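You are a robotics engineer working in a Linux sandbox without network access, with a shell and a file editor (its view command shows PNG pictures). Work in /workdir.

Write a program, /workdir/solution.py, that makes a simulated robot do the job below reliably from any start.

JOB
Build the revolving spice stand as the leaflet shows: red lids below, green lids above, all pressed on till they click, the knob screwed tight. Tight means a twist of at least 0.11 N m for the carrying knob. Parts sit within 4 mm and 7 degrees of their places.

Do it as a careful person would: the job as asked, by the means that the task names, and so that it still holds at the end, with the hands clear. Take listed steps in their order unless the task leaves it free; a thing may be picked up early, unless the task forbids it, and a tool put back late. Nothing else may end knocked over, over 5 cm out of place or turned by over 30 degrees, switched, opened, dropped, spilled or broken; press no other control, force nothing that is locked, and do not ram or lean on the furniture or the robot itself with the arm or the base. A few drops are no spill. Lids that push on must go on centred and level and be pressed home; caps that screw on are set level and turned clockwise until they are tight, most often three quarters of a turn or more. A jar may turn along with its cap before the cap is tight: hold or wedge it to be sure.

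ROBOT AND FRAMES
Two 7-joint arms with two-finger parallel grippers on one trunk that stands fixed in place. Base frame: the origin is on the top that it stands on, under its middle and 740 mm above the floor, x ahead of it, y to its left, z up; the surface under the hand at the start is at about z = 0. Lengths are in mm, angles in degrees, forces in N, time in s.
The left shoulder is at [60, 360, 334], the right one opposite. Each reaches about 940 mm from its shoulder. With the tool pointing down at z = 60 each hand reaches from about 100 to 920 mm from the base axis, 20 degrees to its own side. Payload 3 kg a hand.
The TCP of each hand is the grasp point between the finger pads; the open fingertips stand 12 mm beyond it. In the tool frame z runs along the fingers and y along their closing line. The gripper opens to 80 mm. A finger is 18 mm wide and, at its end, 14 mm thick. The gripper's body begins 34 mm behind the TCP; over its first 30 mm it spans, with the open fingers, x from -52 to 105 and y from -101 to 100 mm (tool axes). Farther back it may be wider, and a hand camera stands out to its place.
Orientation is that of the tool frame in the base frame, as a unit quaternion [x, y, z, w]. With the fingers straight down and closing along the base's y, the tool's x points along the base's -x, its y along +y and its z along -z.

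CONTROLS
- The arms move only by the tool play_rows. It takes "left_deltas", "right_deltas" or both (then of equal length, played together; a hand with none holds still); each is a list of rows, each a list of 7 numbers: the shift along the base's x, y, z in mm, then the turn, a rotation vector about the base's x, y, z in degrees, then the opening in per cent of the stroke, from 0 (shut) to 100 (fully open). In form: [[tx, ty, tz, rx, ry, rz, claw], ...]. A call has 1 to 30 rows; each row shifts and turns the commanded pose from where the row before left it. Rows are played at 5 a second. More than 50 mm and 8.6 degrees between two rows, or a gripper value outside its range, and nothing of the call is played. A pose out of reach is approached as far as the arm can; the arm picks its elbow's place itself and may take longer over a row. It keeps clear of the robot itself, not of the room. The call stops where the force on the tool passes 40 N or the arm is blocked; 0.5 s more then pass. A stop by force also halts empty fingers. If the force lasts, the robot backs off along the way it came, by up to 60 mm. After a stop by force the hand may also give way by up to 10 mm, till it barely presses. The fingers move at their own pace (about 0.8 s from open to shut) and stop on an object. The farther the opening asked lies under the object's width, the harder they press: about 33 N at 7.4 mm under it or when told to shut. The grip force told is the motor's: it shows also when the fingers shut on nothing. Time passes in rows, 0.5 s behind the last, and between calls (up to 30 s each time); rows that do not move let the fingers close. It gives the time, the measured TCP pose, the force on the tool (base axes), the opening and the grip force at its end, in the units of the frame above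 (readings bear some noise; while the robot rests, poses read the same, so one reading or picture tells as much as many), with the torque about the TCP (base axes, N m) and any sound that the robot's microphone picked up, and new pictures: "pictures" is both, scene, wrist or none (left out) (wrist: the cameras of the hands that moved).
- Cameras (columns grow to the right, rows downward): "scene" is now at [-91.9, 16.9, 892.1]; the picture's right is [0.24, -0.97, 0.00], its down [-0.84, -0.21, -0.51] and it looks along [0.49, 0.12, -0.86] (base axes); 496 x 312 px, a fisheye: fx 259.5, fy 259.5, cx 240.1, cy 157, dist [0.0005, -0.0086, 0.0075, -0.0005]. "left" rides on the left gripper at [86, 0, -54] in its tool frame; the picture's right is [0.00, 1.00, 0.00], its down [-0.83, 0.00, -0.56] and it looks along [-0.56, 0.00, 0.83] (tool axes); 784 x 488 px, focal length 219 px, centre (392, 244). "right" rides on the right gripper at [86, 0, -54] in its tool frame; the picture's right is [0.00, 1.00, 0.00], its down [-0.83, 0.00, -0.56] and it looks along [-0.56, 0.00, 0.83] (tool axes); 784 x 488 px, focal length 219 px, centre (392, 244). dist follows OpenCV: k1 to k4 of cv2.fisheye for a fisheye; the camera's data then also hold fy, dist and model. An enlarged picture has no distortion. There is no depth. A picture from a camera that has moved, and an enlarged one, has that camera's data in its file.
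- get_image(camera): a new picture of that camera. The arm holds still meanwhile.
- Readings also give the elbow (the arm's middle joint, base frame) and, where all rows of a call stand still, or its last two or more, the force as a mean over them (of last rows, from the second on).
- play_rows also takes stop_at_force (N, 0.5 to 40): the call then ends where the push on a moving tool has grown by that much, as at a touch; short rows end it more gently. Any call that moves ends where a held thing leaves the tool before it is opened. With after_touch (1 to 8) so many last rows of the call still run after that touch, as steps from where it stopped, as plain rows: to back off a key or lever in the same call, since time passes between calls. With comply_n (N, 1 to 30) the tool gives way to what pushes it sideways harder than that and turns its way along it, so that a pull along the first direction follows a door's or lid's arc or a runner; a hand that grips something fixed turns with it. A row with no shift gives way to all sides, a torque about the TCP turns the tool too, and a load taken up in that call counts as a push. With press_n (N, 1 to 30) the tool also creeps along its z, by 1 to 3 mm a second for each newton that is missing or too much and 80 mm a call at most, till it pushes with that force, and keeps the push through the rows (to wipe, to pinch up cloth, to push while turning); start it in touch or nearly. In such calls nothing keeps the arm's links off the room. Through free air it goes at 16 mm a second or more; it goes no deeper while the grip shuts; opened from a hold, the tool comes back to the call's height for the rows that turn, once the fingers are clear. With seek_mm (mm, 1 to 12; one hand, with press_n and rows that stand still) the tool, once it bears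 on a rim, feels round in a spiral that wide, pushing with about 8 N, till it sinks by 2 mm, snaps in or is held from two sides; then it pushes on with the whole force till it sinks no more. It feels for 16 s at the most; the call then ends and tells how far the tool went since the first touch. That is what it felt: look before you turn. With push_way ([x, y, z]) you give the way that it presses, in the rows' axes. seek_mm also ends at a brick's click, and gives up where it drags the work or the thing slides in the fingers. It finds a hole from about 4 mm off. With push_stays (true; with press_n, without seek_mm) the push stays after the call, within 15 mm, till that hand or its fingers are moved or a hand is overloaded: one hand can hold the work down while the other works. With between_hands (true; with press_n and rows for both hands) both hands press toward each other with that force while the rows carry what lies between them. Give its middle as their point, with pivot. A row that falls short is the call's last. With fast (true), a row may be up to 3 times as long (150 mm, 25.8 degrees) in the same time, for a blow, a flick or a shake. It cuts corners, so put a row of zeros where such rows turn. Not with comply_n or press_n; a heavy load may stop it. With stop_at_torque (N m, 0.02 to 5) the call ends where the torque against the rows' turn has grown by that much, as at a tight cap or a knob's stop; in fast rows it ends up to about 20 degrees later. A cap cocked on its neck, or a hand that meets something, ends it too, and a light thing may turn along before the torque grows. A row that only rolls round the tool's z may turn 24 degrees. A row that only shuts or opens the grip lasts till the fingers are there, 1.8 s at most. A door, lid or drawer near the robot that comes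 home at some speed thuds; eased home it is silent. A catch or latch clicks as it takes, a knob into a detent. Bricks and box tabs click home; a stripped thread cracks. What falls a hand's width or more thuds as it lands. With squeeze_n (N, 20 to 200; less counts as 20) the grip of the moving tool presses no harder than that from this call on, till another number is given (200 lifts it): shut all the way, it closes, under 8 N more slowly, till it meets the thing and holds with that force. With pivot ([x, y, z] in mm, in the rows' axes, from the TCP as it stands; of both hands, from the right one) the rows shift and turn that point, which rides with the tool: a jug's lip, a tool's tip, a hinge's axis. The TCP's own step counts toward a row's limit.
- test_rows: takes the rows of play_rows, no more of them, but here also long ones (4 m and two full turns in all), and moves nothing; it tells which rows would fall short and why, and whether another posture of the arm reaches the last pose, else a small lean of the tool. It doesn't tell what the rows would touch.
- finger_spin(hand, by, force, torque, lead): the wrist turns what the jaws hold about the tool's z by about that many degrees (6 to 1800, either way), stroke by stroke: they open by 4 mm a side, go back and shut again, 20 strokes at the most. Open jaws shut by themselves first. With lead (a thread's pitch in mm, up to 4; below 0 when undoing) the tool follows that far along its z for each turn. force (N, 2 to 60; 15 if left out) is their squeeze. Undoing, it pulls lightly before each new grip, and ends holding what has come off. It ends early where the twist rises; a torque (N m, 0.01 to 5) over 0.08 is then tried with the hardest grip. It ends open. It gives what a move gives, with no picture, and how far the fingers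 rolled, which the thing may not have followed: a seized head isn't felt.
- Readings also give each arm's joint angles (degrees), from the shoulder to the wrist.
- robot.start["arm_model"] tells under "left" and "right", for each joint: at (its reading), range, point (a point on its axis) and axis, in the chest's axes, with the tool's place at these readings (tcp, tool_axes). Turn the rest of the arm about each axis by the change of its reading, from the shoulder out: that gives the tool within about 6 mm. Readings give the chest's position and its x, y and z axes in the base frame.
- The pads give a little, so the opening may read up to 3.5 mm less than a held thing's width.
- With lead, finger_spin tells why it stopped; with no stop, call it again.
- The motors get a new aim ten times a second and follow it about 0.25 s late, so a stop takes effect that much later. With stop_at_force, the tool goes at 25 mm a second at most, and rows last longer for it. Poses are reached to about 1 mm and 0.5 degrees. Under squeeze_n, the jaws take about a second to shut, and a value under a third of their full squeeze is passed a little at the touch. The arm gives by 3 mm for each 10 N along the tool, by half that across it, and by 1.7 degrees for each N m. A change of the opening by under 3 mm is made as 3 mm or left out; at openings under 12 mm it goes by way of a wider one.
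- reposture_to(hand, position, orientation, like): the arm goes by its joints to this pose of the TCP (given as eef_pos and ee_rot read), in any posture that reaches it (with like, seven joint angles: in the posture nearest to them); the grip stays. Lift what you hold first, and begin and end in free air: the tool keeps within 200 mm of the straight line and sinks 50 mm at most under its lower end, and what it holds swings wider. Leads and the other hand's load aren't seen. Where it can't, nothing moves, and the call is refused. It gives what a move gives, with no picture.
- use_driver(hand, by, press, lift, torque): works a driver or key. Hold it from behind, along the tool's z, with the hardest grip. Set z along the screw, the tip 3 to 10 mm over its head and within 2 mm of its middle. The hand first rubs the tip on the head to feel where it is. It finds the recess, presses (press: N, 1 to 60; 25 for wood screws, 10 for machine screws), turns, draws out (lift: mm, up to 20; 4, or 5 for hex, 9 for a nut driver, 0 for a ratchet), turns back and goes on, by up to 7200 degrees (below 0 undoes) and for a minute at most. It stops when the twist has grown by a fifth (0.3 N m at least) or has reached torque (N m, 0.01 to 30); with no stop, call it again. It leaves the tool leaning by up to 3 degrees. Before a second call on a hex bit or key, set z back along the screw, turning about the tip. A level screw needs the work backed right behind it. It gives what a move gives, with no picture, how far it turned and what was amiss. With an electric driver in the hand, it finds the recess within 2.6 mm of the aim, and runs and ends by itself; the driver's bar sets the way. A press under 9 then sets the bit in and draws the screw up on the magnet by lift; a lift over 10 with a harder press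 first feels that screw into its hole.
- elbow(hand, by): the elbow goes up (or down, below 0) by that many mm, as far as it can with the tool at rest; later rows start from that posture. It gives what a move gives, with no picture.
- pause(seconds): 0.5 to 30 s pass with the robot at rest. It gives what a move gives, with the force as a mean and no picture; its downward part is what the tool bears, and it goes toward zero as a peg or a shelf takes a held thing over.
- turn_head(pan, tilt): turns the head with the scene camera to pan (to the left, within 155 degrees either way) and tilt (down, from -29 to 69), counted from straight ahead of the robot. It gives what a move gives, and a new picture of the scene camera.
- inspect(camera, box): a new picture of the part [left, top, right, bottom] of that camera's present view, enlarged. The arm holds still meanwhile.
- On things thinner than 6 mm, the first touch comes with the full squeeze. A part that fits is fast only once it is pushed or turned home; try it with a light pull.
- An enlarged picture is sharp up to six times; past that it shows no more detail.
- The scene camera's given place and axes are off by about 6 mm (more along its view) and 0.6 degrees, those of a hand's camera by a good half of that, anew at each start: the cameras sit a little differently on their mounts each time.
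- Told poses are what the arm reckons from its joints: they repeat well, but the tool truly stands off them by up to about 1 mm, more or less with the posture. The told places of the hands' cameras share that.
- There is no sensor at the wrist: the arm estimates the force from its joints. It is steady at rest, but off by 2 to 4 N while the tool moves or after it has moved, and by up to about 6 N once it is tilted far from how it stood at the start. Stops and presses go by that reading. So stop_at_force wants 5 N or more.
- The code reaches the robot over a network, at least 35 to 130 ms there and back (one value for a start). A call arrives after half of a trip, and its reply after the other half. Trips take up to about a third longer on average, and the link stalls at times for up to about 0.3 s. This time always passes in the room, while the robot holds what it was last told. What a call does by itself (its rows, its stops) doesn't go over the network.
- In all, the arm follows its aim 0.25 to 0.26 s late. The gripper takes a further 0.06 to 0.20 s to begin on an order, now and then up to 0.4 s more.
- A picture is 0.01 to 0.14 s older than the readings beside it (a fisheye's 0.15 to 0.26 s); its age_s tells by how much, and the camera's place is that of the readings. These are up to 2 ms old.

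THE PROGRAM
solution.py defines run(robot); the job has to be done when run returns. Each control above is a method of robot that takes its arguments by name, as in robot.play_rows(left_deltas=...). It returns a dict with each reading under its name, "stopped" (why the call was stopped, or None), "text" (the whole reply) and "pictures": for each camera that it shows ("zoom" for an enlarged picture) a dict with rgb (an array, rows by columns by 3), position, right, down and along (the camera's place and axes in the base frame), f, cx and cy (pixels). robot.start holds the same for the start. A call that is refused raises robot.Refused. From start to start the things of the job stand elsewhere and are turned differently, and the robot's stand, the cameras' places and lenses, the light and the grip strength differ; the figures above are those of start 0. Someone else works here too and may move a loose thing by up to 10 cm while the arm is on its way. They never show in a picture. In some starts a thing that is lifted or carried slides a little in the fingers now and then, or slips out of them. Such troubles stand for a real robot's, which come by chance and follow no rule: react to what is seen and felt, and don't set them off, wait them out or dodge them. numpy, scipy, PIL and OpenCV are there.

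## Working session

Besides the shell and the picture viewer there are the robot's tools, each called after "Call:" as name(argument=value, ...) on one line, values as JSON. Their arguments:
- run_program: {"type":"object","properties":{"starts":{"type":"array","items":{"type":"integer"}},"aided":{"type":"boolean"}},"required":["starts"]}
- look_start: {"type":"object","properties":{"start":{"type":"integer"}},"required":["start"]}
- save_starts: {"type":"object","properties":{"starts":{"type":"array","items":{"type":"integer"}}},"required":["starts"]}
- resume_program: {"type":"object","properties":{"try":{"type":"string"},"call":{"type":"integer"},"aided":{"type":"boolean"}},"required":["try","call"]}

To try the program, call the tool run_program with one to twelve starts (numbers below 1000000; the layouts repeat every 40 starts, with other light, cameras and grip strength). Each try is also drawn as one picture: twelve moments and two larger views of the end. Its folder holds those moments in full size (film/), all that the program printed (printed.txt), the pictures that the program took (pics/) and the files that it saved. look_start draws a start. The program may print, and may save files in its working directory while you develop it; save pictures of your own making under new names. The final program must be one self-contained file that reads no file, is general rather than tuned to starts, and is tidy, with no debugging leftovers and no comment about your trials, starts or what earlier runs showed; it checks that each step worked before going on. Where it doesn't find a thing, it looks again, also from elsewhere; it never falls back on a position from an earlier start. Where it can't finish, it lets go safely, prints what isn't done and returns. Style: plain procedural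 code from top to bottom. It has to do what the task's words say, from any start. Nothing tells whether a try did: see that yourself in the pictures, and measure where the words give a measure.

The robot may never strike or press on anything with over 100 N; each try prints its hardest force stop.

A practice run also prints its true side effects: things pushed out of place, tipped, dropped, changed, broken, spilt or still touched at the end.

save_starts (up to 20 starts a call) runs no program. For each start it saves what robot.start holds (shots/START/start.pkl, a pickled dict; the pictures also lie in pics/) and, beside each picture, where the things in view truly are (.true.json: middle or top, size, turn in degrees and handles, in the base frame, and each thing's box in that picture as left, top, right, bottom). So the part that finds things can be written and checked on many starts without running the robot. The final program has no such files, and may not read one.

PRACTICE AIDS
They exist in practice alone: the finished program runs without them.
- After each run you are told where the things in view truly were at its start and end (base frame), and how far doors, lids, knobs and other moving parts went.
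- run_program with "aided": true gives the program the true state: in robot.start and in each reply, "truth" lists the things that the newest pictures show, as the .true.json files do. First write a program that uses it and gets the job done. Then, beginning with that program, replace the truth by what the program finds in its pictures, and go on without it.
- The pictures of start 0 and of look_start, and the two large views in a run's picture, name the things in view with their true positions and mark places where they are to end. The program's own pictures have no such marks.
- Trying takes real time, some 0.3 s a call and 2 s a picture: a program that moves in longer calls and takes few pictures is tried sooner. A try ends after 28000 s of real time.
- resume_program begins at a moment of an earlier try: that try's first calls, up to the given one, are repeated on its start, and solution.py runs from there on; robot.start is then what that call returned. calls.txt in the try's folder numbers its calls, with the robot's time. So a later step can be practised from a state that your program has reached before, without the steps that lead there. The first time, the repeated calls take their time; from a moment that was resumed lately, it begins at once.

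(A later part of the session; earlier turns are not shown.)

```bash
cd /workdir; cat src/60_handling.py
```

```text
# ------------------------------------------------------ taking and carrying

TILTS = (0, 15, -15, 30, -30, 38, 46, 54, 65, 75)
SLANTS = (-45, 70, 62, -52, 82, 89, -86, -65, 115, -110)
THREADED = ('carousel', 'spacer', 'knob')
MIDDLE = np.array([400.0, 0.0, 0.0])
MEETING = np.array([500.0, 0.0, 400.0])

# Where the fingers take a part: its width there, their height on it, and how far
# they stay off its axis when it lies.
GRIP = {'knob': (31.5, 69, 1.3), 'jar': (44, 46, 4), 'spacer': (24, 67, 6.5),
        'red lid': (45.6, 16.5, 5), 'green lid': (45.6, 16.5, 5)}
BY_ENDS = {'jar': 13, 'spacer': 6}


def grip_at(x, z, yaw, tilt, width, play=8.0):
    """The tool's pose in a part's frame, the width that it grips, and how much wider it opens on each side."""
    return {'p': np.array([x, 0, z]), 'R': pointing(yaw, tilt), 'tilt': tilt, 'width': width, 'play': play}


def grip_by_ends(kind, tilt, roll):
    """A grip along the axis of a lying part."""
    R = about(2, tilt) @ about(1, 90) @ about(2, roll)
    return {'p': HEIGHT[kind] / 2 * UP - BY_ENDS[kind] * R[:, 2], 'R': R,
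            'tilt': 95 + abs(tilt + 1) + roll / 180, 'width': HEIGHT[kind], 'play': (STROKE - HEIGHT[kind]) / 2}


def grips(part, goal):
    """The ways to hold a part that is to go to a goal, the better ones first."""
    kind = part['kind']
    tilts = TILTS if 'tier' not in goal else TILTS[:1 if kind == 'knob' else 3 if kind in THREADED else 5]
    if kind == 'carousel' and goal.get('tier') == 0:
        return [grip_at(CUP_CIRCLE, 17.3 + abs(tilt) / 8, yaw, tilt, 2 * CUP_OUTSIDE, 4)
                for tilt in tilts for yaw in (180 + 35, 180 - 35)]
    if kind == 'carousel':
        return [grip_at(0, 24, 45, tilt, 2 * HUB, 5) for tilt in tilts]
    width, z, off = GRIP[kind]
    if attitude(part) == LYING:
        z = min(z, HEIGHT[kind] - 12) if kind in THREADED else z
        found = [grip_at(-off, z, 180 * (tilt > 0), tilt, width) for tilt in SLANTS]
        found.append(grip_at(-5, HEIGHT[kind] / 3, 180, 135, 2 * PIECES[kind][0][0]))
        return found + [grip_by_ends(kind, *way) for way in product((0, 30, -30), (90, -90)) if kind in BY_ENDS]
    found = [grip_at(0, z, 0, tilt, width) for tilt in tilts]
    if kind.endswith('lid'):
        lowest = [max(1.7 + level(abs(tilt)) @ [12, 9, 0], 4 + level(tilt) @ [-42, 52, 0]) for tilt in tilts]
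        found = [grip_at(0, z, 0, tilt, width) for z, tilt in zip(lowest, tilts) if z < 22]
    if attitude(part) == INVERTED:
        over = about(0, 180)
        return [{**grip, 'p': HEIGHT[kind] * UP + over @ grip['p'], 'R': over @ grip['R']} for grip in found]
    return found


def alike(part):
    """The turns about its axis that leave a part as good as it was."""
    if part['kind'] == 'carousel' and part.get('tier') != 0:
        return range(0, 360, 90)
    return (0, 12, -12) if attitude(part) == LYING and 'fallen' not in part else range(0, 360, 15)


def clear_height(part):
    """How far over its place a part is held while the hand looks."""
    if 'tier' not in part:
        return 75.0
    if part['kind'] in THREADED:
        return ROD_TOP + 30 - part['p'][2]
    return 85.0 if part['kind'] == 'jar' else 60.0


def stances(hand, part, grip, cloud):
    """The tool poses that hold a part in its place and can be reached from above, the best first."""
    found = []
    gap, over = grip['width'] + 2 * grip['play'], clear_height(part)
    close_by = np.concatenate([some[(abs(some - part['p'])[:, :2] < 260).all(1)] for some in (cloud, KEEP_OUT)])
    for turn in alike(part):
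        frame = part['R'] @ about(2, turn)
        p, R = part['p'] + frame @ grip['p'], frame @ grip['R']
        tips = p[2] + 12 * R[2, 2] - 9 * abs(R[2, 0]) - (gap / 2 + 14) * abs(R[2, 1])
        drop = np.clip(max(3 - p[2] - (HAND_CORNERS @ R[2]).min(), -tips), 0, part.get('may drop', 0))
        upward = 'tier' in part or lean(-R[:, 2]) < 35
        way = -R[:, 2] if 'fallen' in part else UP if upward else unit(0.3 * UP - R[:, 2])
        p, top = p + drop * UP, p + over * way
        if part['kind'] == 'spacer' and 'tier' in part:
            p[2] = ROD_TOP - 29
        ends = [posture(hand, end, R) for end in (p, top)] if R[2, 2] < 0 and tips + drop > -4 else [None]
        if any(q is None for q in ends) or abs(ends[0] - ends[1]).max() > 70:
            continue
        room = 20
        for at in np.linspace(p, top, int(over / 30) + 2):
            room = min(room, hand_gap(at, R, gap, close_by)) if room > 2 else room
        if room > 2:
            room = min(room, *(arm_gap(hand, q, cloud) - 3 - 22 * ramp(abs(q[5]), 35, 10) for q in ends))
        if room > 2:
            spare = min(np.minimum(q - JOINT_RANGE[:, 0], JOINT_RANGE[:, 1] - q).min() for q in ends)
            merit = 4 * np.log(room) + 0.15 * min(spare, 30) - 0.01 * abs(ends[0][6] + 45) - 0.5 * drop
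            merit += min(tips + drop, 0) - 10 * abs(R[2, 1])
            found.append({'p': p, 'R': R, 'over': top, 'way': way, 'drop': drop, 'merit': merit})
    return sorted(found, key=lambda stance: -stance['merit'])


def bar(hand, part, grip):
    state['no way'].append((hand, grip['tilt'], middle_of(part)))


def barred(hand, part, grip):
    """How often this grip has already failed here."""
    return sum((hand, grip['tilt']) == (other, tilt) and np.linalg.norm(middle_of(part) - spot) < 15
               for other, tilt, spot in state['no way'])


def best_plan(parts, goal):
    """The best way to bring one of the parts to a goal with one hand, or None."""
    best = {'merit': -np.inf}
    everything, puts = obstacles(), {}
    for rank in range(len(SLANTS) + 7):
        for part in parts:
            for grip in grips(part, goal)[rank:rank + 1]:
                for hand in SIDE:
                    key = hand, rank, attitude(part)
                    if key not in puts:
                        puts[key] = stances(hand, goal, grip, everything)
                    awkward = abs(grip['tilt']) * (1 if attitude(part) == INVERTED else 0.25)
                    awkward += 20 * barred(hand, goal, grip)
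                    merit = puts[key][0]['merit'] - awkward if puts[key] else -np.inf
                    hopeless = merit + 15.5 <= best['merit'] or barred(hand, part, grip)
                    takes = [] if hopeless else stances(hand, part, grip, obstacles(part))
                    if takes and merit + takes[0]['merit'] > best['merit']:
                        best = {'hand': hand, 'part': part, 'grip': grip, 'merit': merit + takes[0]['merit']}
        if best['merit'] > 21 and rank % 2 == 0:
            break
    return best if 'hand' in best else None


def hover(hand, part, grip, cloud, onward=np.zeros(3)):
    """Goes over a part's place, turned so that the hand can come down there and shift onward.

    Gives that stance, or None.
    """
    found = stances(hand, part, grip, cloud)
    for stance in [one for one in found if posture(hand, one['p'] + onward, one['R']) is not None][:6]:
        down = stance['p'], stance['R']
        if travel(hand, stance['over'], stance['R'], [down] + between(down, (down[0] + onward, down[1]))):
            state['way'][hand] = stance['way']
            return stance
    return None


def refit(hand, part, search, guesses=None):
    """A picture of a part on the table, and the part as it shows there: where it was, or else within search."""
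    picture = picture_of(hand, part, search + 3)
    fits = fit(picture, part, ON_TABLE, 3), fit(picture, part, ON_TABLE, search, guesses)
    return picture, max(fits, key=lambda seen: seen['match'])


def locate(hand, part):
    """Fits a loose part anew from where the hand is."""
    how = attitude(part)
    angles = range(-45, 45, 3) if part['kind'] == 'carousel' else range(-9, 10, 3) if how == LYING else [0]
    guesses = swung(part, angles, pivot=middle_of(part))
    picture, seen = refit(hand, part, 12, guesses)
    if seen['match'] < 0.4:
        raise Failed(f"the {part['kind']} is not where it was")
    part.update(right_way(picture, {**seen, 'R': seen['R'] if len(guesses) > 1 else part['R']}))
    if attitude(part) != how:
        raise Blocked(f"the {part['kind']} is the other way up")


def refine(hand, part):
    """Sharpens the pose of a fallen part, if its edges show well enough."""
    picture = picture_of(hand, part, 15)
    guesses = [guess for one in swung(part, (0, -6, 6), part['R'][:, 0], middle_of(part))
               for guess in swung(one, (0, -6, 6), part['R'][:, 1], middle_of(part))]
    seen = fit(picture, part, ANYHOW, 5, guesses)
    if seen['match'] > 0.65:
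        part.update(right_way(picture, seen))


def check_still(hand, part, in_full_view):
    """Makes sure that a part has stayed where the hand is going."""
    seen = refit(hand, part, 8)[1]
    shifted = apart(middle_of(seen), middle_of(part)) > 5.5
    if (shifted or seen['match'] < 0.25) if in_full_view else (shifted and seen['match'] > 0.5):
        raise Failed(f"the {part['kind']} has moved")


def lower(hand, by, force):
    """Goes down that far or until it touches, then eases off."""
    rise(hand, -by, 5, may_stop=True, stop_at_force=force)
    pressing = pose(hand)[0][2] - state['aim'][hand][0][2]
    if pressing > 2.5:
        rise(hand, pressing, may_stop=True)


def open_for(hand, grip):
    state['grip'][hand], state['gap'][hand] = grip, grip['width'] + 2 * grip['play']


def close_on(hand, part):
    jaws(hand, 0)
    if not -5 < opening(hand) - state['grip'][hand]['width'] < 2:
        raise Failed(f"the fingers did not close on the {part['kind']}")
    take_up(hand, part)


def approach(hand, part, grip):
    """Goes over a part, looks where it is, and gives the stance in which to take it."""
    for _ in range(3):
        stance = hover(hand, part, grip, obstacles(part))
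        if stance:
            (refine if 'fallen' in part else locate)(hand, part)
            for take in stances(hand, part, grip, obstacles(part)):
                way = between(state['aim'][hand], (take['p'], take['R']))
                if np.linalg.norm(turn_of(take['R'] @ stance['R'].T)) < 12 and in_reach(hand, way):
                    return take
    raise Blocked(f"the {hand} hand finds no way to the {part['kind']}")


def pick(hand, part, grip):
    """Grips a part and lifts it. A grip that fails is not used again while the part stays there."""
    park(OTHER[hand])
    open_for(hand, grip)
    try:
        take = approach(hand, part, grip)
        glide(hand, take['p'] + 45 * take['way'], take['R'])
        check_still(hand, part, in_full_view='fallen' not in part)
        glide(hand, take['p'], step=3, may_stop=True, stop_at_force=9)
        if np.linalg.norm(pose(hand)[0] - take['p']) > 8:
            raise Failed(f"the fingers met something at the {part['kind']}")
        check_still(hand, part, in_full_view=False)
        close_on(hand, part)
    except Failed:
        bar(hand, part, grip)
        raise
    state['loose'] = [other for other in state['loose'] if other is not part]
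    rise(hand, 10)
    glide(hand, take['over'], step=20)


def check_load(hand):
    """Looks how the part really sits in the fingers, unless it points at the camera, which hides its tilt."""
    p, R = pose(hand)
    load = carried(hand)
    if abs(unit(p + R @ MOUNT - middle_of(load)) @ load['R'][:, 2]) > 0.96:
        return
    picture = picture_of(hand, load, 13)
    best = fit(picture, load, IN_HAND, 0.3, frame=R)
    spun = swung(load, range(-12, 13, 2) if load['kind'] == 'carousel' else [0], load['R'][:, 2], p)
    for search, tipped, enough in ((6, 4, 0.45), (12, 24, 0.55)):
        guesses = [guess for one in spun for guess in swung(one, range(-tipped, tipped + 1, 2), R[:, 1], p)]
        seen = fit(picture, load, IN_HAND, search, guesses, R)
        best = seen if seen['match'] > max(best['match'] + 0.08, enough) else best
    if best['match'] > 0.45:
        take_up(hand, best)


def check_grip(hand):
    """Makes sure that the part has not slid too far in the fingers to be fitted."""
    check_load(hand)
    load, grip = state['load'][hand], state['grip'][hand]
    aside = abs(np.linalg.norm((load['p'] @ load['R'])[:2]) - grip['p'][0])
    tipped = lean(grip['R'] @ load['R'][:, 2])
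    if max(1.6 * aside, tipped) > (4 if load['kind'] == 'knob' else 10):
        raise Failed(f"the {load['kind']} has slid in the fingers")


def line_up(hand, p, axis=UP, step=20.0):
    """Sets the held part's axis and brings the middle of its underside to p."""
    load, R = state['load'][hand], state['aim'][hand][1]
    R = turned(np.degrees(np.cross(R @ load['R'][:, 2], axis))) @ R
    glide(hand, p - R @ load['p'], R, step)


def let_go(hand, by=75.0):
    """Opens the fingers and draws the hand back the way it came."""
    state['load'][hand] = None
    jaws(hand, state['grip'][hand]['width'] + 2 * state['grip'][hand]['play'])
    glide(hand, state['aim'][hand][0] + by * state['way'][hand], step=20)


def handy(part, cloud):
    """Whether a part can be taken from straight above."""
    return any(stances(hand, part, grips(part, part)[0], cloud) for hand in SIDE)


def free_places(part):
    """Places on the table with room all round a part, the handiest first. A lying part is to stand if it can."""
    spots = GRID[74:215:8, 100:515:8].reshape(-1, 3)
    cloud = obstacles(part)
    room = np.minimum(cKDTree(np.vstack([cloud, state['lane']])[:, :2]).query(spots[:, :2])[0], wall_gaps(spots) - 60)
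    merit = np.minimum(room, 110) - 0.1 * np.linalg.norm(spots - MIDDLE, axis=1)
    chosen = []
    for i in np.argsort(-merit):
        if room[i] > RADIUS[part['kind']] + 20 and all(apart(spots[i], c) > 70 for c in chosen + [part['p']]):
            chosen.append(spots[i])
    chosen = sorted(chosen[:12], key=lambda spot: not handy(resting(part['kind'], spot), cloud))
    ways = [(STANDING, 0), (INVERTED, 0)] + [(LYING, yaw) for yaw in range(0, 360, 60)]
    ways = [way for way in ways if 'fallen' in part or way[0] in (attitude(part), attitude(part) // 2 * 2)]
    return [{**resting(part['kind'], spot, *way), 'may drop': 16} for way in ways for spot in chosen[:8]]


def put_down(hand, places):
    """Sets the held part on the first of the places that the hand can reach and that proves to be empty."""
    early_touches = 0
    for place in places:
        stance = hover(hand, place, state['grip'][hand], obstacles())
        if not stance:
            continue
        check_load(hand)
        line_up(hand, place['p'] + (stance['drop'] + 30) * UP, place['R'][:, 2])
        lower(hand, 30 if stance['drop'] else 32, 6)
        if height_of(hand) < place['p'][2] + stance['drop'] + 6 or early_touches == 2:
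            let_go(hand)
            state['loose'].append({**place, 'may drop': 0, 'moved': True})
            return
        early_touches += 1
        rise(hand, 45, 20)
    raise Failed(f'the {hand} hand finds no place to put its load down')


def turn_over(hand):
    """Passes a part that is held on its head to the other hand, which sets it down the right way up."""
    other, across = OTHER[hand], level(-90.0 * SIDE[hand])
    upright = resting(state['load'][hand]['kind'], MEETING * [1, 1, 0])
    grip = grips(upright, upright)[0]
    if not travel(hand, MEETING, np.stack([UP, np.cross(across, UP), across], 1)):
        raise Failed(f'the {hand} hand finds no way to the {other} one')
    state['way'].update({hand: -across, other: across})
    check_load(hand)
    part = carried(hand)
    p = part['p'] + grip['p'][2] * part['R'][:, 2]
    R = np.stack([level(180.0), np.cross(level(180.0), across), -across], 1)
    open_for(other, grip)
    if not travel(other, p + 70 * across, R, [(p, R)]):
        raise Failed(f'the {other} hand finds no way to the {hand} one')
    glide(other, p, step=15, stop_at_force=9)
    close_on(other, part)
    let_go(hand, 70)
    park(hand)
    put_down(other, free_places(upright))


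def can_grip(part, cloud):
    return any(stances(hand, part, grip, cloud) for grip in grips(part, part) for hand in SIDE)


def move_aside(part):
    """Sets a part in a free place, rightly up if it can. Tells whether it did."""
    places = free_places(part) if can_grip(part, obstacles(part)) else []
    for i, place in enumerate(places):
        plan = best_plan([part], place)
        if plan:
            pick(plan['hand'], part, plan['grip'])
            if attitude(part) == INVERTED and plan['grip']['tilt'] == 0:
                turn_over(plan['hand'])
            else:
                put_down(plan['hand'], places[i:])
            return True
    return False


def hemmed_in(part):
    """Whether the stand will have grown into the way of the hands by the time that a part is due."""
    if 'hemmed in' not in part:
        height = 103 if part['kind'] in ('carousel', 'red lid', 'spacer') else 203
        stand = state['axis'] + np.concatenate([column(84, 0, height), column(10, 0, ROD_TOP)])
        under_it = apart(middle_of(part), state['axis']) < 85 + RADIUS[part['kind']]
        part['hemmed in'] = under_it or not can_grip(part, np.concatenate([OWN, state['furniture'], stand]))
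    return part['hemmed in']
```

```bash
cd /workdir; cat src/65_fallen.py src/67_site.py
```

```text
# ------------------------------------------------------------ fallen parts

ANY_HEIGHT = {'jar': (14, 30, 46), 'spacer': (8, 35, 62), 'knob': (66,), 'red lid': (9,), 'green lid': (9,)}


def covered(picture, part):
    """The pixels that a part takes up."""
    mask = np.zeros(picture['log'].shape[:2], np.uint8)
    for piece in PIECES[part['kind']]:
        pixels = project(picture, part['p'] + column(*piece) @ part['R'].T)
        cv2.fillConvexPoly(mask, cv2.convexHull(np.rint(np.clip(pixels, -3000, 3000)).astype(np.int32)), 1)
    return mask > 0


def unexplained(picture, kind):
    """An image: 1 where a kind's colour shows for no known reason, -1 where it does not, 0 where that is hidden."""
    image, front = picture['shades'].copy(), np.isnan(picture['shades'][..., 0])
    for other in sorted(standing(), key=lambda other: -other['p'][2]):
        mask = covered(picture, other) & ~front
        front |= mask
        flat = other['kind'] in ('foot', 'carousel') and mask.any()
        image[mask] = (image[mask] - np.median(image[mask], 0)) * [2.2, 1, 2.2] if flat else np.nan
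    red, light, blue = np.moveaxis(image, -1, 0)
    sign = {'red lid': ramp(red, 0.25, 0.5), 'green lid': ramp(-red, 0.15, 0.35), 'jar': ramp(blue, 0.02, 0.09),
            'knob': ramp(blue, 0.1, 0.22) * ramp(-light, 0.05, 0.3), 'spacer': ramp(light, 0.2, 0.7)}[kind]
    return cv2.GaussianBlur(np.nan_to_num(2 * sign - 1).astype(np.float32), (0, 0), 0.6)


def skin(kind):
    """Points spread over a part's surface, about its middle, with normals as long as their share of it."""
    found, ring = [], level(np.arange(0, 360, 20.0))
    for (r0, z0), (r1, z1) in zip(PROFILE[kind], PROFILE[kind][1:]):
        n = int(np.hypot(r1 - r0, z1 - z0) / 6) + 1
        for r, z in np.linspace((r0, z0), (r1, z1), 2 * n + 1)[1::2]:
            found.append([r * ring + (z - HEIGHT[kind] / 2) * UP, ((z1 - z0) * ring - (r1 - r0) * UP) * r / n])
    points, normals = np.concatenate(found, 1)
    return points, normals / np.linalg.norm(normals, axis=1).sum()


def likeliest(pictures, kind, base):
    """The pose on or beside a base in which a part best fills the unexplained patches of its colour."""
    images = [unexplained(picture, kind) for picture in pictures]
    points, normals = skin(kind)
    chance = np.random.default_rng(state['surveys'])
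    middles = base['p'] + chance.uniform([-120, -120, 0], [120, 120, 105], (6000, 3))
    axes = unit(chance.normal(size=(6000, 3)))
    for step in (12, 9, 7, 5, 4, 3, 2, 1.5, 1, 0.7, 0):
        lowest = RADIUS[kind] * np.hypot(*axes.T[:2]) + HEIGHT[kind] / 2 * abs(axes[:, 2])
        off = np.hypot(*(middles - base['p']).T[:2])
        floor, ceiling = np.where(off < 70, base['p'][2] + 3, -1), np.where(off < 85, base['p'][2] + 80, 12)
        middles[:, 2] = lowest + np.clip(middles[:, 2] - lowest, floor, ceiling)
        across = unit(np.cross(UP, axes))
        frames = np.stack([np.cross(across, axes), across, axes], 1)
        score = 0
        for picture, image in zip(pictures, images):
            shown = abs((frames @ unit(picture['eye'] - middles)[..., None])[..., 0] @ normals.T)
            filled = np.nan_to_num(sample(image, project(picture, middles[:, None] + points @ frames)))
            score += 2 * (shown * filled).sum(1) / len(pictures) - (off > 125)
        best = np.argsort(-score)[:80].repeat(20)
        middles = middles[best] + step * chance.normal(size=(len(best), 3))
        axes = unit(axes[best] + step / 30 * chance.normal(size=(len(best), 3)))
    p = middles[0] - axes[0] * HEIGHT[kind] / 2
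    return {'kind': kind, 'p': p, 'R': frames[best[0]].T, 'match': score.max(), 'fallen': True}


def views_round(base):
    """Pictures of the foot or a carousel from four sides."""
    pictures = []
    for x, y in ((-40, 0), (60, 130), (170, 0), (60, -130)):
        hand = overlook(base['p'] + [x, y, -70])
        if hand:
            if base.get('tier') is not None and not pictures:
                sight_stand(hand)
            picture = corrected(hand, call('get_image', camera=hand)['pictures'][hand])
            pictures.append({**picture, 'shades': shades(picture)})
    return pictures


def find_fallen():
    """Seeks a part that the table does not show, since it lies on or against the stand or a loose carousel."""
    missing = [kind for kind in ANY_HEIGHT if number_of(kind) < COUNT[kind]]
    bases = [top_of_stand()] + [part for part in state['loose'] if part['kind'] == 'carousel']
    for base in bases if missing else ():
        pictures = views_round(base)
        for kind in missing if len(pictures) > 1 else ():
            part = likeliest(pictures, kind, base)
            if part['match'] < 0.12 or cdist([middle_of(part)], state['furniture']).min(initial=99) < 20:
                continue
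            state['loose'].append(part)
            state['unknown'] = state['unknown'][cdist(state['unknown'][:, :2], [middle_of(part)[:2]])[:, 0] > 50]
            hand = overlook(middle_of(part) - 70 * UP)
            if hand:
                refine(hand, part)
            return


def any_grips(kind):
    """All ways to hold a part, however it lies, that leave it clear of the palm."""
    body = points_of({'kind': kind, 'p': np.zeros(3), 'R': np.eye(3)})
    found = [grip_at(0, z, 0, tilt, GRIP[kind][0], play)
             for z, tilt, play in product(ANY_HEIGHT.get(kind, ()), range(-180, 180, 15), (7, 3))]
    found = [{**grip, 'p': grip['p'] - RADIUS[kind] / 4 * grip['R'][:, 2]} for grip in found]
    found += [grip_by_ends(kind, 0, roll) for roll in (90, -90) if kind in BY_ENDS]
    return [grip for grip in found if box_gap((body - grip['p']) @ grip['R'], HAND) > 3]


def any_takes(part, cloud):
    """The hands and grips that can take an awkward part, the best first."""
    takes = [(stance['merit'] + 1.5 * grip['play'] - 0.05 * lean(-stance['R'][:, 2]), hand, grip)
             for grip, hand in product(any_grips(part['kind']), SIDE) if not barred(hand, part, grip)
             for stance in stances(hand, {**part, 'fallen': True}, grip, cloud)[:1]]
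    return [take[1:] for take in sorted(takes, key=lambda take: -take[0])]


def rescue(part):
    """Takes an awkward part by any grip and sets it in a free place. Tells whether it did."""
    cloud = obstacles(part)
    takes = any_takes(part, cloud)[:20]
    everywhere = free_places({**part, 'fallen': True}) if takes else []
    for hand, grip in takes:
        places = [place for place in everywhere if stances(hand, place, grip, cloud)]
        if places:
            part['fallen'] = True
            pick(hand, part, grip)
            put_down(hand, places)
            return True
    return False


def ways_out(part, cloud):
    """Level shifts by which a part can slide into the open, the best first."""
    tree, body = cKDTree(cloud), points_of(part)
    found = []
    for far, way in product((90, 45), level(np.arange(0, 360, 20.0))):
        rooms = [tree.query(body + step * way)[0].min() for step in np.linspace(0, far, 7)]
        opens_out = min(rooms[1:]) > min(rooms[0] - 1, 8) and rooms[-1] > min(rooms[0] + 10, 60)
        if opens_out and wall_gaps(body + far * way).min() > 20:
            off_middle = apart(middle_of(part) + far * way, MIDDLE)
            found.append((min(rooms[-1], 70) + 50 * abs(way @ part['R'][:, 2]) - 0.2 * off_middle, far * way))
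    return [shift for _, shift in sorted(found, key=lambda one: -one[0])]


def drag(part):
    """Presses the shut fingertips on a part that cannot be gripped and draws it out. Tells whether it did."""
    cloud, body = obstacles(part), points_of(part)
    top = body[body[:, 2] > body[:, 2].max() - 2]
    freest = top[np.minimum(cKDTree(cloud).query(top)[0], wall_gaps(top)).argmax()]
    spot = {'kind': part['kind'], 'p': 0.35 * freest + 0.65 * top.mean(0), 'R': np.eye(3)}
    tips = [{**grip_at(0, 0, 0, tilt, 0, 1), 'p': pointing(0, tilt) @ [9 * np.sign(tilt), 0, -12]}
            for tilt in TILTS]
    touches = [(hand, grip) for grip, hand in product(tips, SIDE) if stances(hand, spot, grip, cloud)]
    for (hand, grip), shift in product(touches, ways_out(part, cloud)[:6] if body[:, 2].min() < 10 else ()):
        passed = np.concatenate([cloud, cloud - shift / 2, cloud - shift])
        if not stances(hand, spot, grip, passed):
            continue
        park(OTHER[hand])
        open_for(hand, grip)
        stance = hover(hand, spot, grip, passed, shift)
        if stance:
            glide(hand, stance['p'] + 5 * UP, step=15, may_stop=True, stop_at_force=9)
            lower(hand, 20, 6)
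            p, R = state['aim'][hand]
            play(hand, [(p, R)] * 5 + between((p, R), (p + shift, R), 6), may_stop=True, press_n=8, push_way=[0, 0, -1])
            rise(hand, 15)
            return True
    return False


def take_jar_off(fallen):
    """Takes the nearest open jar off the stand if such jars keep the hands from a fallen part. Tells whether it did."""
    built, loose, tier = state['built'], state['loose'], top_of_stand()['tier']
    lidded = [part['cup'] for part in built if part['kind'].endswith('lid') and part['tier'] == tier]
    jars = [part for part in built if name_of(part)[:2] == ('jar', tier) and part['cup'] not in lidded]
    jars.sort(key=lambda jar: apart(jar['p'], middle_of(fallen)))
    for jar in jars if jars and any_takes(fallen, obstacles(fallen, *jars)) else ():
        part = {'kind': 'jar', 'p': jar['p'], 'R': jar['R']}
        state['built'], state['loose'] = [other for other in built if other is not jar], loose + [part]
        if move_aside(part):
            return True
    state['built'], state['loose'] = built, loose
    return False


def make_way(wanted):
    """Rights or moves one of the wanted parts, or else one of their neighbours. Tells whether it did."""
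    def distance(part):
        return min((apart(middle_of(part), middle_of(other)) - RADIUS[part['kind']] for other in crowded), default=999)

    if any(move_aside(part) for part in wanted):
        return True
    crowded = [part for part in wanted if can_grip(part, obstacles(*state['loose']))]
    neighbours = [part for part in sorted(state['loose'], key=distance) if distance(part) < 150 and 'moved' not in part]
    if any(move_aside(part) for part in neighbours) or any(rescue(part) for part in wanted):
        return True
    if any(drag(part) for part in wanted):
        raise Failed(f"a {wanted[0]['kind']} had to be drawn out")
    return False


# -------------------------------------------------------- the stand's site

ROD_GRIPS = [grip_at(0, 148, 0, tilt, 8, 12) for tilt in TILTS]


def spare_room(spots):
    """How much more room than the hands need a stand would have on these spots."""
    body = cdist(spots[:, :2], [[60, 360], [60, -360], [-20, 0]]).min(1)
    furniture = cdist(spots[:, :2], state['furniture'][::3, :2]).min(1, initial=999)
    return np.min([body - 300, furniture - 100, wall_gaps(spots) - 190, 330 - cdist(spots, [MIDDLE])[:, 0]], 0)


def in_lane(lane, points):
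    """Whether the stand would come up against these points on its way along a lane."""
    distances = cdist(lane[:, :2], points[:, :2])
    return bool((distances.min(0) < np.minimum(90, distances[0] - 1)).any())


def lanes():
    """Straight ways to roomy sites, each with the loose parts that lie in it, the freest first."""
    spots = GRID[100:190:7, 222:394:7].reshape(-1, 3)
    bodies = [points_of(part) for part in state['loose']]
    fixed = np.concatenate([OWN, state['furniture'], state['unknown']])
    found = []
    for spot, room in zip(spots, spare_room(spots)):
        lane = np.linspace(state['axis'], spot, 15)
        if room > 35 and not in_lane(lane, fixed[fixed[:, 2] < 100]):
            parts = [part for part, body in zip(state['loose'], bodies) if in_lane(lane, body)]
            trouble = sum(4 if part['kind'] == 'carousel' else 1 for part in parts)
            found.append((150 * trouble + apart(spot, state['axis']) - 2 * min(room, 90), lane, parts))
    return [one[1:] for one in sorted(found, key=lambda one: one[0])]


def slide_stand(shift):
    """Takes the stand by its rod, lifts it just off the table and sets it down after a shift. Tells whether it did."""
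    foot, others = state['built'][0], things(*state['built'])
    cloud = np.concatenate([obstacles(foot), others - shift / 2, others - shift])
    takes = [(stance['merit'] - abs(grip['tilt']) / 10, hand, grip)
             for grip, hand in product(ROD_GRIPS, SIDE) if not barred(hand, foot, grip)
             for stance in stances(hand, foot, grip, cloud)[:1]]
    for _, hand, grip in sorted(takes, key=lambda take: -take[0]):
        park(OTHER[hand])
        open_for(hand, grip)
        if not hover(hand, foot, grip, cloud, shift):
            continue
        sight_stand(hand)
        bar(hand, foot, grip)
        glide(hand, state['axis'] + grip['p'] + 40 * UP)
        rise(hand, -40, 15, stop_at_force=9)
        close_on(hand, foot)
        state['load'][hand] = None
        start = state['aim'][hand][0]
        rise(hand, 6, may_stop=True)
        glide(hand, start + shift + 6 * UP, step=10, may_stop=True, stop_at_force=12)
        lower(hand, 7, 6)
        state['axis'] = pose(hand)[0] * [1, 1, 0]
        state['built'] = [renewed(part) for part in state['built']]
        let_go(hand, 60)
        return True
    return False


def relocate():
    """Clears a lane for a stand that is cramped, or slides it out along a clear one. Tells whether it did anything."""
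    if top_of_stand()['tier'] > 0 or spare_room(state['axis'][None])[0] > 0:
        return False
    for lane, parts in lanes()[:12]:
        state['lane'] = np.concatenate([spot + column(80, 0, 0) for spot in lane])
        if any(move_aside(part) for part in parts):
            return True
        if not parts and slide_stand(lane[-1] - lane[0]):
            state['lane'] = np.zeros((0, 3))
            raise Failed('the stand had to be drawn out')
    return False
```

```bash
cd /workdir; cat src/70_steps.py src/80_begin.py
```

```text
# -------------------------------------------------------- building the stand

ORDER = (('carousel', 0), ('jar', 0), ('red lid', 0), ('spacer', 0),
         ('carousel', 1), ('jar', 1), ('green lid', 1), ('knob', 1))
TWIST, PITCH = 0.17, 1.25


def place_of(kind, tier, cup=None):
    """Where a part belongs on the stand as that stands now."""
    R = about(2, state['yaw'][tier])
    p = state['axis'] + (SEAT[kind] + TIER * tier) * UP + (0 if cup is None else R @ CUPS[cup])
    return {'kind': kind, 'tier': tier, 'cup': cup, 'p': p, 'R': R}


def name_of(place):
    return place['kind'], place['tier'], place['cup']


def renewed(place):
    return place_of(*name_of(place))


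def open_places():
    """The places that are still empty, step by step of the leaflet."""
    filled = {name_of(part) for part in state['built']}
    steps = [[place_of(kind, tier, cup) for cup in ([None] if kind in THREADED else range(4))
              if (kind, tier, cup) not in filled] for kind, tier in ORDER]
    return [places for places in steps if places]


def sight_stand(hand):
    """Fits the stand anew by its highest carousel, or by its foot."""
    part = top_of_stand()
    bare = part['kind'] == 'foot'
    guesses = swung(part, [0] if bare else range(-42, 45, 3))
    seen = inspect_part(hand, part, ON_TABLE if bare else ON_STAND, 10, guesses)
    for search in (30, 105):
        if seen['match'] < 0.5:
            wider = inspect_part(hand, part, ON_TABLE if bare else ON_STAND, search, guesses)
            seen = max(seen, wider, key=lambda one: one['match'])
    if seen['match'] < 0.35:
        raise Failed('the stand is not where it was')
    state['axis'] = seen['p'] * [1, 1, 0]
    if not bare:
        state['yaw'][part['tier']:] = bearing(seen['R'][:, 0])
    state['built'] = [renewed(other) for other in state['built']]
    if apart(seen['p'], part['p']) > 20:
        raise Failed('the stand has been moved')


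def sight_rod(hand):
    """Brings the camera over the stand, clear of the held part, and gives the rod's axis."""
    p, R = state['aim'][hand]
    load = state['load'][hand]
    clear = max(72, load['p'][0] + RADIUS[load['kind']] + 25)
    travel(hand, p + (state['axis'] - p - R @ [clear, 0, MOUNT[2]]) * [1, 1, 0] + 10 * UP, R)
    sight_stand(hand)
    rod = inspect_part(hand, {'kind': 'rod', 'p': state['axis'], 'R': np.eye(3)}, (3, 3, 0.3, 0.001, 0.001, 0.001), 3)
    axis = rod['p'] * [1, 1, 0] if rod['match'] > 0.6 else state['axis']
    if not travel(hand, p, R):
        raise Failed(f'the {hand} hand finds no way back to the rod')
    return axis


def thread(hand):
    """Brings the bore of the held part over the end of the rod, and gives the rod's axis."""
    for _ in range(3):
        axis = sight_rod(hand)
        check_grip(hand)
        inward = (pose(hand)[0] - carried(hand)['p']) * [1, 1, 0] / CUP_CIRCLE
        line_up(hand, axis + 0.5 * inward + (ROD_TOP + 4) * UP, unit(UP - 0.008 * inward))
        lower(hand, 13, 8)
        check_load(hand)
        if height_of(hand) < ROD_TOP - 3 and apart(carried(hand)['p'], axis) < 4:
            return axis
        rise(hand, 40, 20)
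    raise Failed(f"the {carried(hand)['kind']} does not go onto the rod")


def slide_on(hand, goal):
    """Lowers a carousel or the spacer down the rod, as far as the rod's end lets the hand go."""
    axis = thread(hand)
    depth = goal['p'][2] - 1
    if apart(pose(hand)[0], goal['p']) < 20:
        depth = max(depth, height_of(hand) - pose(hand)[0][2] + ROD_TOP - 29)
    for _ in range(3):
        lower(hand, height_of(hand) - depth, 9)
        if height_of(hand) < depth + 6:
            break
        check_load(hand)
        line_up(hand, axis + (height_of(hand) + 1) * UP)
    if goal['kind'] == 'carousel':
        state['yaw'][goal['tier']:] = bearing(carried(hand)['R'][:, 0])
    let_go(hand, goal['p'][2] + clear_height(goal) - height_of(hand))


def seat_jar(hand, goal):
    for _ in range(3):
        sight_stand(hand)
        check_grip(hand)
        seat = renewed(goal)['p']
        line_up(hand, seat + 84 * UP)
        lower(hand, 86, 6)
        if height_of(hand) < seat[2] + 4:
            return let_go(hand, 85)
        rise(hand, seat[2] + 85 - height_of(hand), 20)
    raise Failed('the jar does not go into its cup')


def press(hand, seat):
    """Presses a lid down in rising steps, while it is near its seat, until it snaps."""
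    snaps = state['snaps']
    for force in (6, 12, 20, 27, 33):
        lower(hand, height_of(hand) - seat + 14, force)
        if state['snaps'] > snaps or abs(height_of(hand) - seat) > 5:
            return


def press_lid(hand, goal):
    snaps = state['snaps']
    for tried in range(3):
        sight_stand(hand)
        jar = inspect_part(hand, place_of('jar', goal['tier'], goal['cup']), ON_STAND, 5)
        came_along = tried and (jar['match'] < 0.35 or state['snaps'] > snaps)
        if came_along:
            lower(hand, 62, 6)
            return let_go(hand, 60)
        if jar['match'] < 0.35:
            state['built'] = [part for part in state['built'] if name_of(part) != name_of(jar)]
            state['pending'] = jar
            raise Failed('a jar is not in its cup')
        check_grip(hand)
        line_up(hand, jar['p'] + 73 * jar['R'][:, 2], jar['R'][:, 2])
        press(hand, goal['p'][2])
        if state['snaps'] > snaps:
            return let_go(hand, 60)
        rise(hand, goal['p'][2] + 60 - height_of(hand), 20)
    raise Failed(f"the {goal['kind']} did not click")


def tighten(hand):
    """Spins the knob between the fingers until it twice stops them with its twist."""
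    state['load'][hand] = None
    stops = 0
    for by in (1800, 360, 360, 360, 180, 180):
        reply = call('finger_spin', hand=hand, by=90 if stops else by, force=15, torque=TWIST, lead=PITCH)
        state['aim'][hand] = pose(hand)
        stops = stops + 1 if 'twist' in (reply['stopped'] or '') else 0
        if stops > 1 and reply['fingers rolled'] < 20:
            return let_go(hand, 60)
    raise Failed('the knob does not get tight')


def screw_on(hand, goal):
    thread(hand)
    tighten(hand)


def find_at(hand, goal, search=7):
    """Fits the part that belongs in a place."""
    guesses = {'carousel': swung(goal, range(-42, 45, 3)), 'knob': lifted(goal, range(0, 10, 3))}.get(goal['kind'])
    return inspect_part(hand, goal, UNBOUND, search, guesses)


def look_again(hand, goal):
    """Fits the stand anew, unless the part in question would cover it, and then that part."""
    if goal['kind'] != 'carousel':
        sight_stand(hand)
    return find_at(hand, renewed(goal), 10)


def sits(seen, goal):
    """Whether a part is seen in its place. A jar has play in its cup; a carousel shows where the stand is."""
    aside, high = {'jar': (5.3, 3.5), 'carousel': (14, 8)}.get(goal['kind'], (3.8, 2))
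    miss = seen['p'] - goal['p']
    return seen['match'] > 0.4 and np.linalg.norm(miss) < aside and abs(miss[2]) < high and lean(seen['R'][:, 2]) < 5


def confirm(hand, goal):
    """Counts a part as built if the camera sees it in its place."""
    if not sits(find_at(hand, renewed(goal)), renewed(goal)) and not sits(look_again(hand, goal), renewed(goal)):
        raise Failed(f"the {goal['kind']} is not seen in its place")
    state['built'].append(renewed(goal))
    state['pending'] = None


def mount(hand, goal):
    """Brings the held part to its place and fixes it there."""
    kind = goal['kind']
    if not hover(hand, goal, state['grip'][hand], obstacles()):
        bar(hand, goal, state['grip'][hand])
        return put_down(hand, free_places(carried(hand)))
    state['pending'] = goal
    {'carousel': slide_on, 'spacer': slide_on, 'jar': seat_jar, 'knob': screw_on}.get(kind, press_lid)(hand, goal)
    confirm(hand, goal)


def add_part(places):
    """Fills one of the places, or makes way for that."""
    kind = places[0]['kind']
    parts = [part for part in state['loose'] if part['kind'] == kind]
    if not parts:
        raise Failed(f'no {kind} is to be seen')
    for part in state['loose']:
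        if 'fallen' in part and (rescue(part) or drag(part) or take_jar_off(part)):
            raise Failed(f"things were moved for a fallen {part['kind']}")
    if relocate():
        return
    for part in state['loose']:
        if len(state['built']) < 16 and hemmed_in(part):
            if move_aside(part) if 'stuck' in part else make_way([part]):
                return
            part['stuck'] = True
    for goal in places:
        plan = best_plan([part for part in parts if attitude(part) == STANDING], goal)
        if plan:
            pick(plan['hand'], plan['part'], plan['grip'])
            return mount(plan['hand'], goal)
    if not make_way(parts):
        state['no way'] = []
        raise Failed(f'no {kind} is in reach')


def review(goal):
    """Looks whether a part has been left at the place where a trouble arose, and finishes it."""
    kind, grip = goal['kind'], grips(goal, goal)[0]
    for hand in sorted(SIDE, key=lambda hand: apart(shoulder(hand), goal['p']), reverse=state['surveys'] % 2 == 1):
        park(OTHER[hand])
        open_for(hand, grip)
        stance = hover(hand, goal, grip, obstacles())
        if stance:
            break
    else:
        return
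    seen = look_again(hand, goal)
    goal = renewed(goal)
    centred = seen['match'] > 0.45 and apart(seen['p'], goal['p']) < 5 and lean(seen['R'][:, 2]) < 6
    if centred and (kind == 'knob' or kind.endswith('lid') and seen['p'][2] < goal['p'][2] + 7):
        glide(hand, seen['p'] + (grip['p'][2] + 40) * UP)
        lower(hand, 40, 9)
        if kind == 'knob':
            tighten(hand)
        else:
            close_on(hand, seen)
            press(hand, goal['p'][2])
            let_go(hand, 60)
        confirm(hand, goal)
    elif sits(seen, goal):
        confirm(hand, goal)
    state['pending'] = None


def check_top():
    """Makes sure that none of the upper jars and lids has gone from its place."""
    unseen = [part for part in state['built'] if part['kind'] == 'green lid']
    gone = []
    for offset in ([-30, 0, 40], [60, 60, 40], [60, -60, 40]):
        hand = unseen and overlook(state['axis'] + offset)
        if hand:
            sight_stand(hand)
            unseen = [lid for lid in unseen if find_at(hand, renewed(lid))['match'] < 0.4]
            jars = [place_of('jar', 1, lid['cup']) for lid in unseen]
            gone = unseen + [jar for jar in jars if find_at(hand, jar)['match'] < 0.35]
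    if gone:
        state['built'] = [part for part in state['built'] if name_of(part) not in map(name_of, gone)]
        raise Failed(f"a {gone[-1]['kind']} has gone from the stand")


# --------------------------------------------------------------- the whole

def begin(robot):
    state.update({
        'robot': robot, 'now': dict(robot.start), 'loose': [], 'built': [], 'pending': None, 'no way': [],
        'axis': np.zeros(3), 'yaw': np.zeros(2), 'walls': (900, -700, 800),
        'furniture': np.zeros((0, 3)), 'unknown': np.zeros((0, 3)), 'lane': np.zeros((0, 3)),
        'surveys': 0, 'snaps': 0, 'calibrated': [], 'camera fix': {hand: np.zeros(6) for hand in SIDE},
        'focal': {hand: robot.start['pictures'][hand]['f'] for hand in SIDE},
        'gap': dict.fromkeys(SIDE, STROKE), 'way': dict.fromkeys(SIDE, UP),
        'grip': dict.fromkeys(SIDE), 'load': dict.fromkeys(SIDE)})
    state['aim'] = {hand: pose(hand) for hand in SIDE}


def free_hands():
    """Sets down what the hands hold and draws them up."""
    for hand in sorted(SIDE, key=lambda hand: bool(state['load'][hand])):
        if state['load'][hand]:
            park(OTHER[hand])
            rise(hand, max(0, 100 - pose(hand)[0][2]), 20, may_stop=True)
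            put_down(hand, free_places(carried(hand)))
        elif state['grip'][hand] and pose(hand)[0][2] < 300:
            let_go(hand)
        state['grip'][hand] = None
        upright = posture(hand, *pose(hand))
        if abs(joints(hand)[2]) > 8 and (upright is None or not reposture(hand, *pose(hand), upright)):
            unfold(hand)


def look_over():
    """Finds out where everything is and how far the stand is built."""
    shots = survey()
    if len(state['calibrated']) < 2:
        take_stock(shots, ['carousel'])
    for hand in reversed(SIDE):
        if hand not in state['calibrated']:
            calibrate(hand)
    take_stock(shots, COUNT)
    if state['pending']:
        review(renewed(state['pending']))
    find_fallen()
    for place in open_places()[0] if open_places() else ():
        if not any(part['kind'] == place['kind'] for part in state['loose']):
            review(renewed(place))


def build():
    """Looks the table over and goes on with the stand until it is whole."""
    free_hands()
    look_over()
    for _ in range(60):
        if not open_places():
            return check_top()
        try:
            add_part(open_places()[0])
        except Blocked as trouble:
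            print(f'Planning anew: {trouble}.')
    raise Failed('the work does not get on')


def run(robot):
    begin(robot)
    setbacks = []
    while setbacks.count(len(state['built'])) < 8:
        try:
            build()
            break
        except (Failed, robot.Refused) as trouble:
            print(f'Looking again: {trouble}.')
            setbacks.append(len(state['built']))
    try:
        free_hands()
        for hand in sorted(SIDE, key=lambda hand: pose(hand)[0][2]):
            park(hand)
    except (Failed, robot.Refused) as trouble:
        print(f'The hands are not clear: {trouble}.')
    missing = [place['kind'] for places in open_places() for place in places]
    print('Not done: ' + ', '.join(missing) + '.' if missing else 'The stand is built and its knob is tight.')
```

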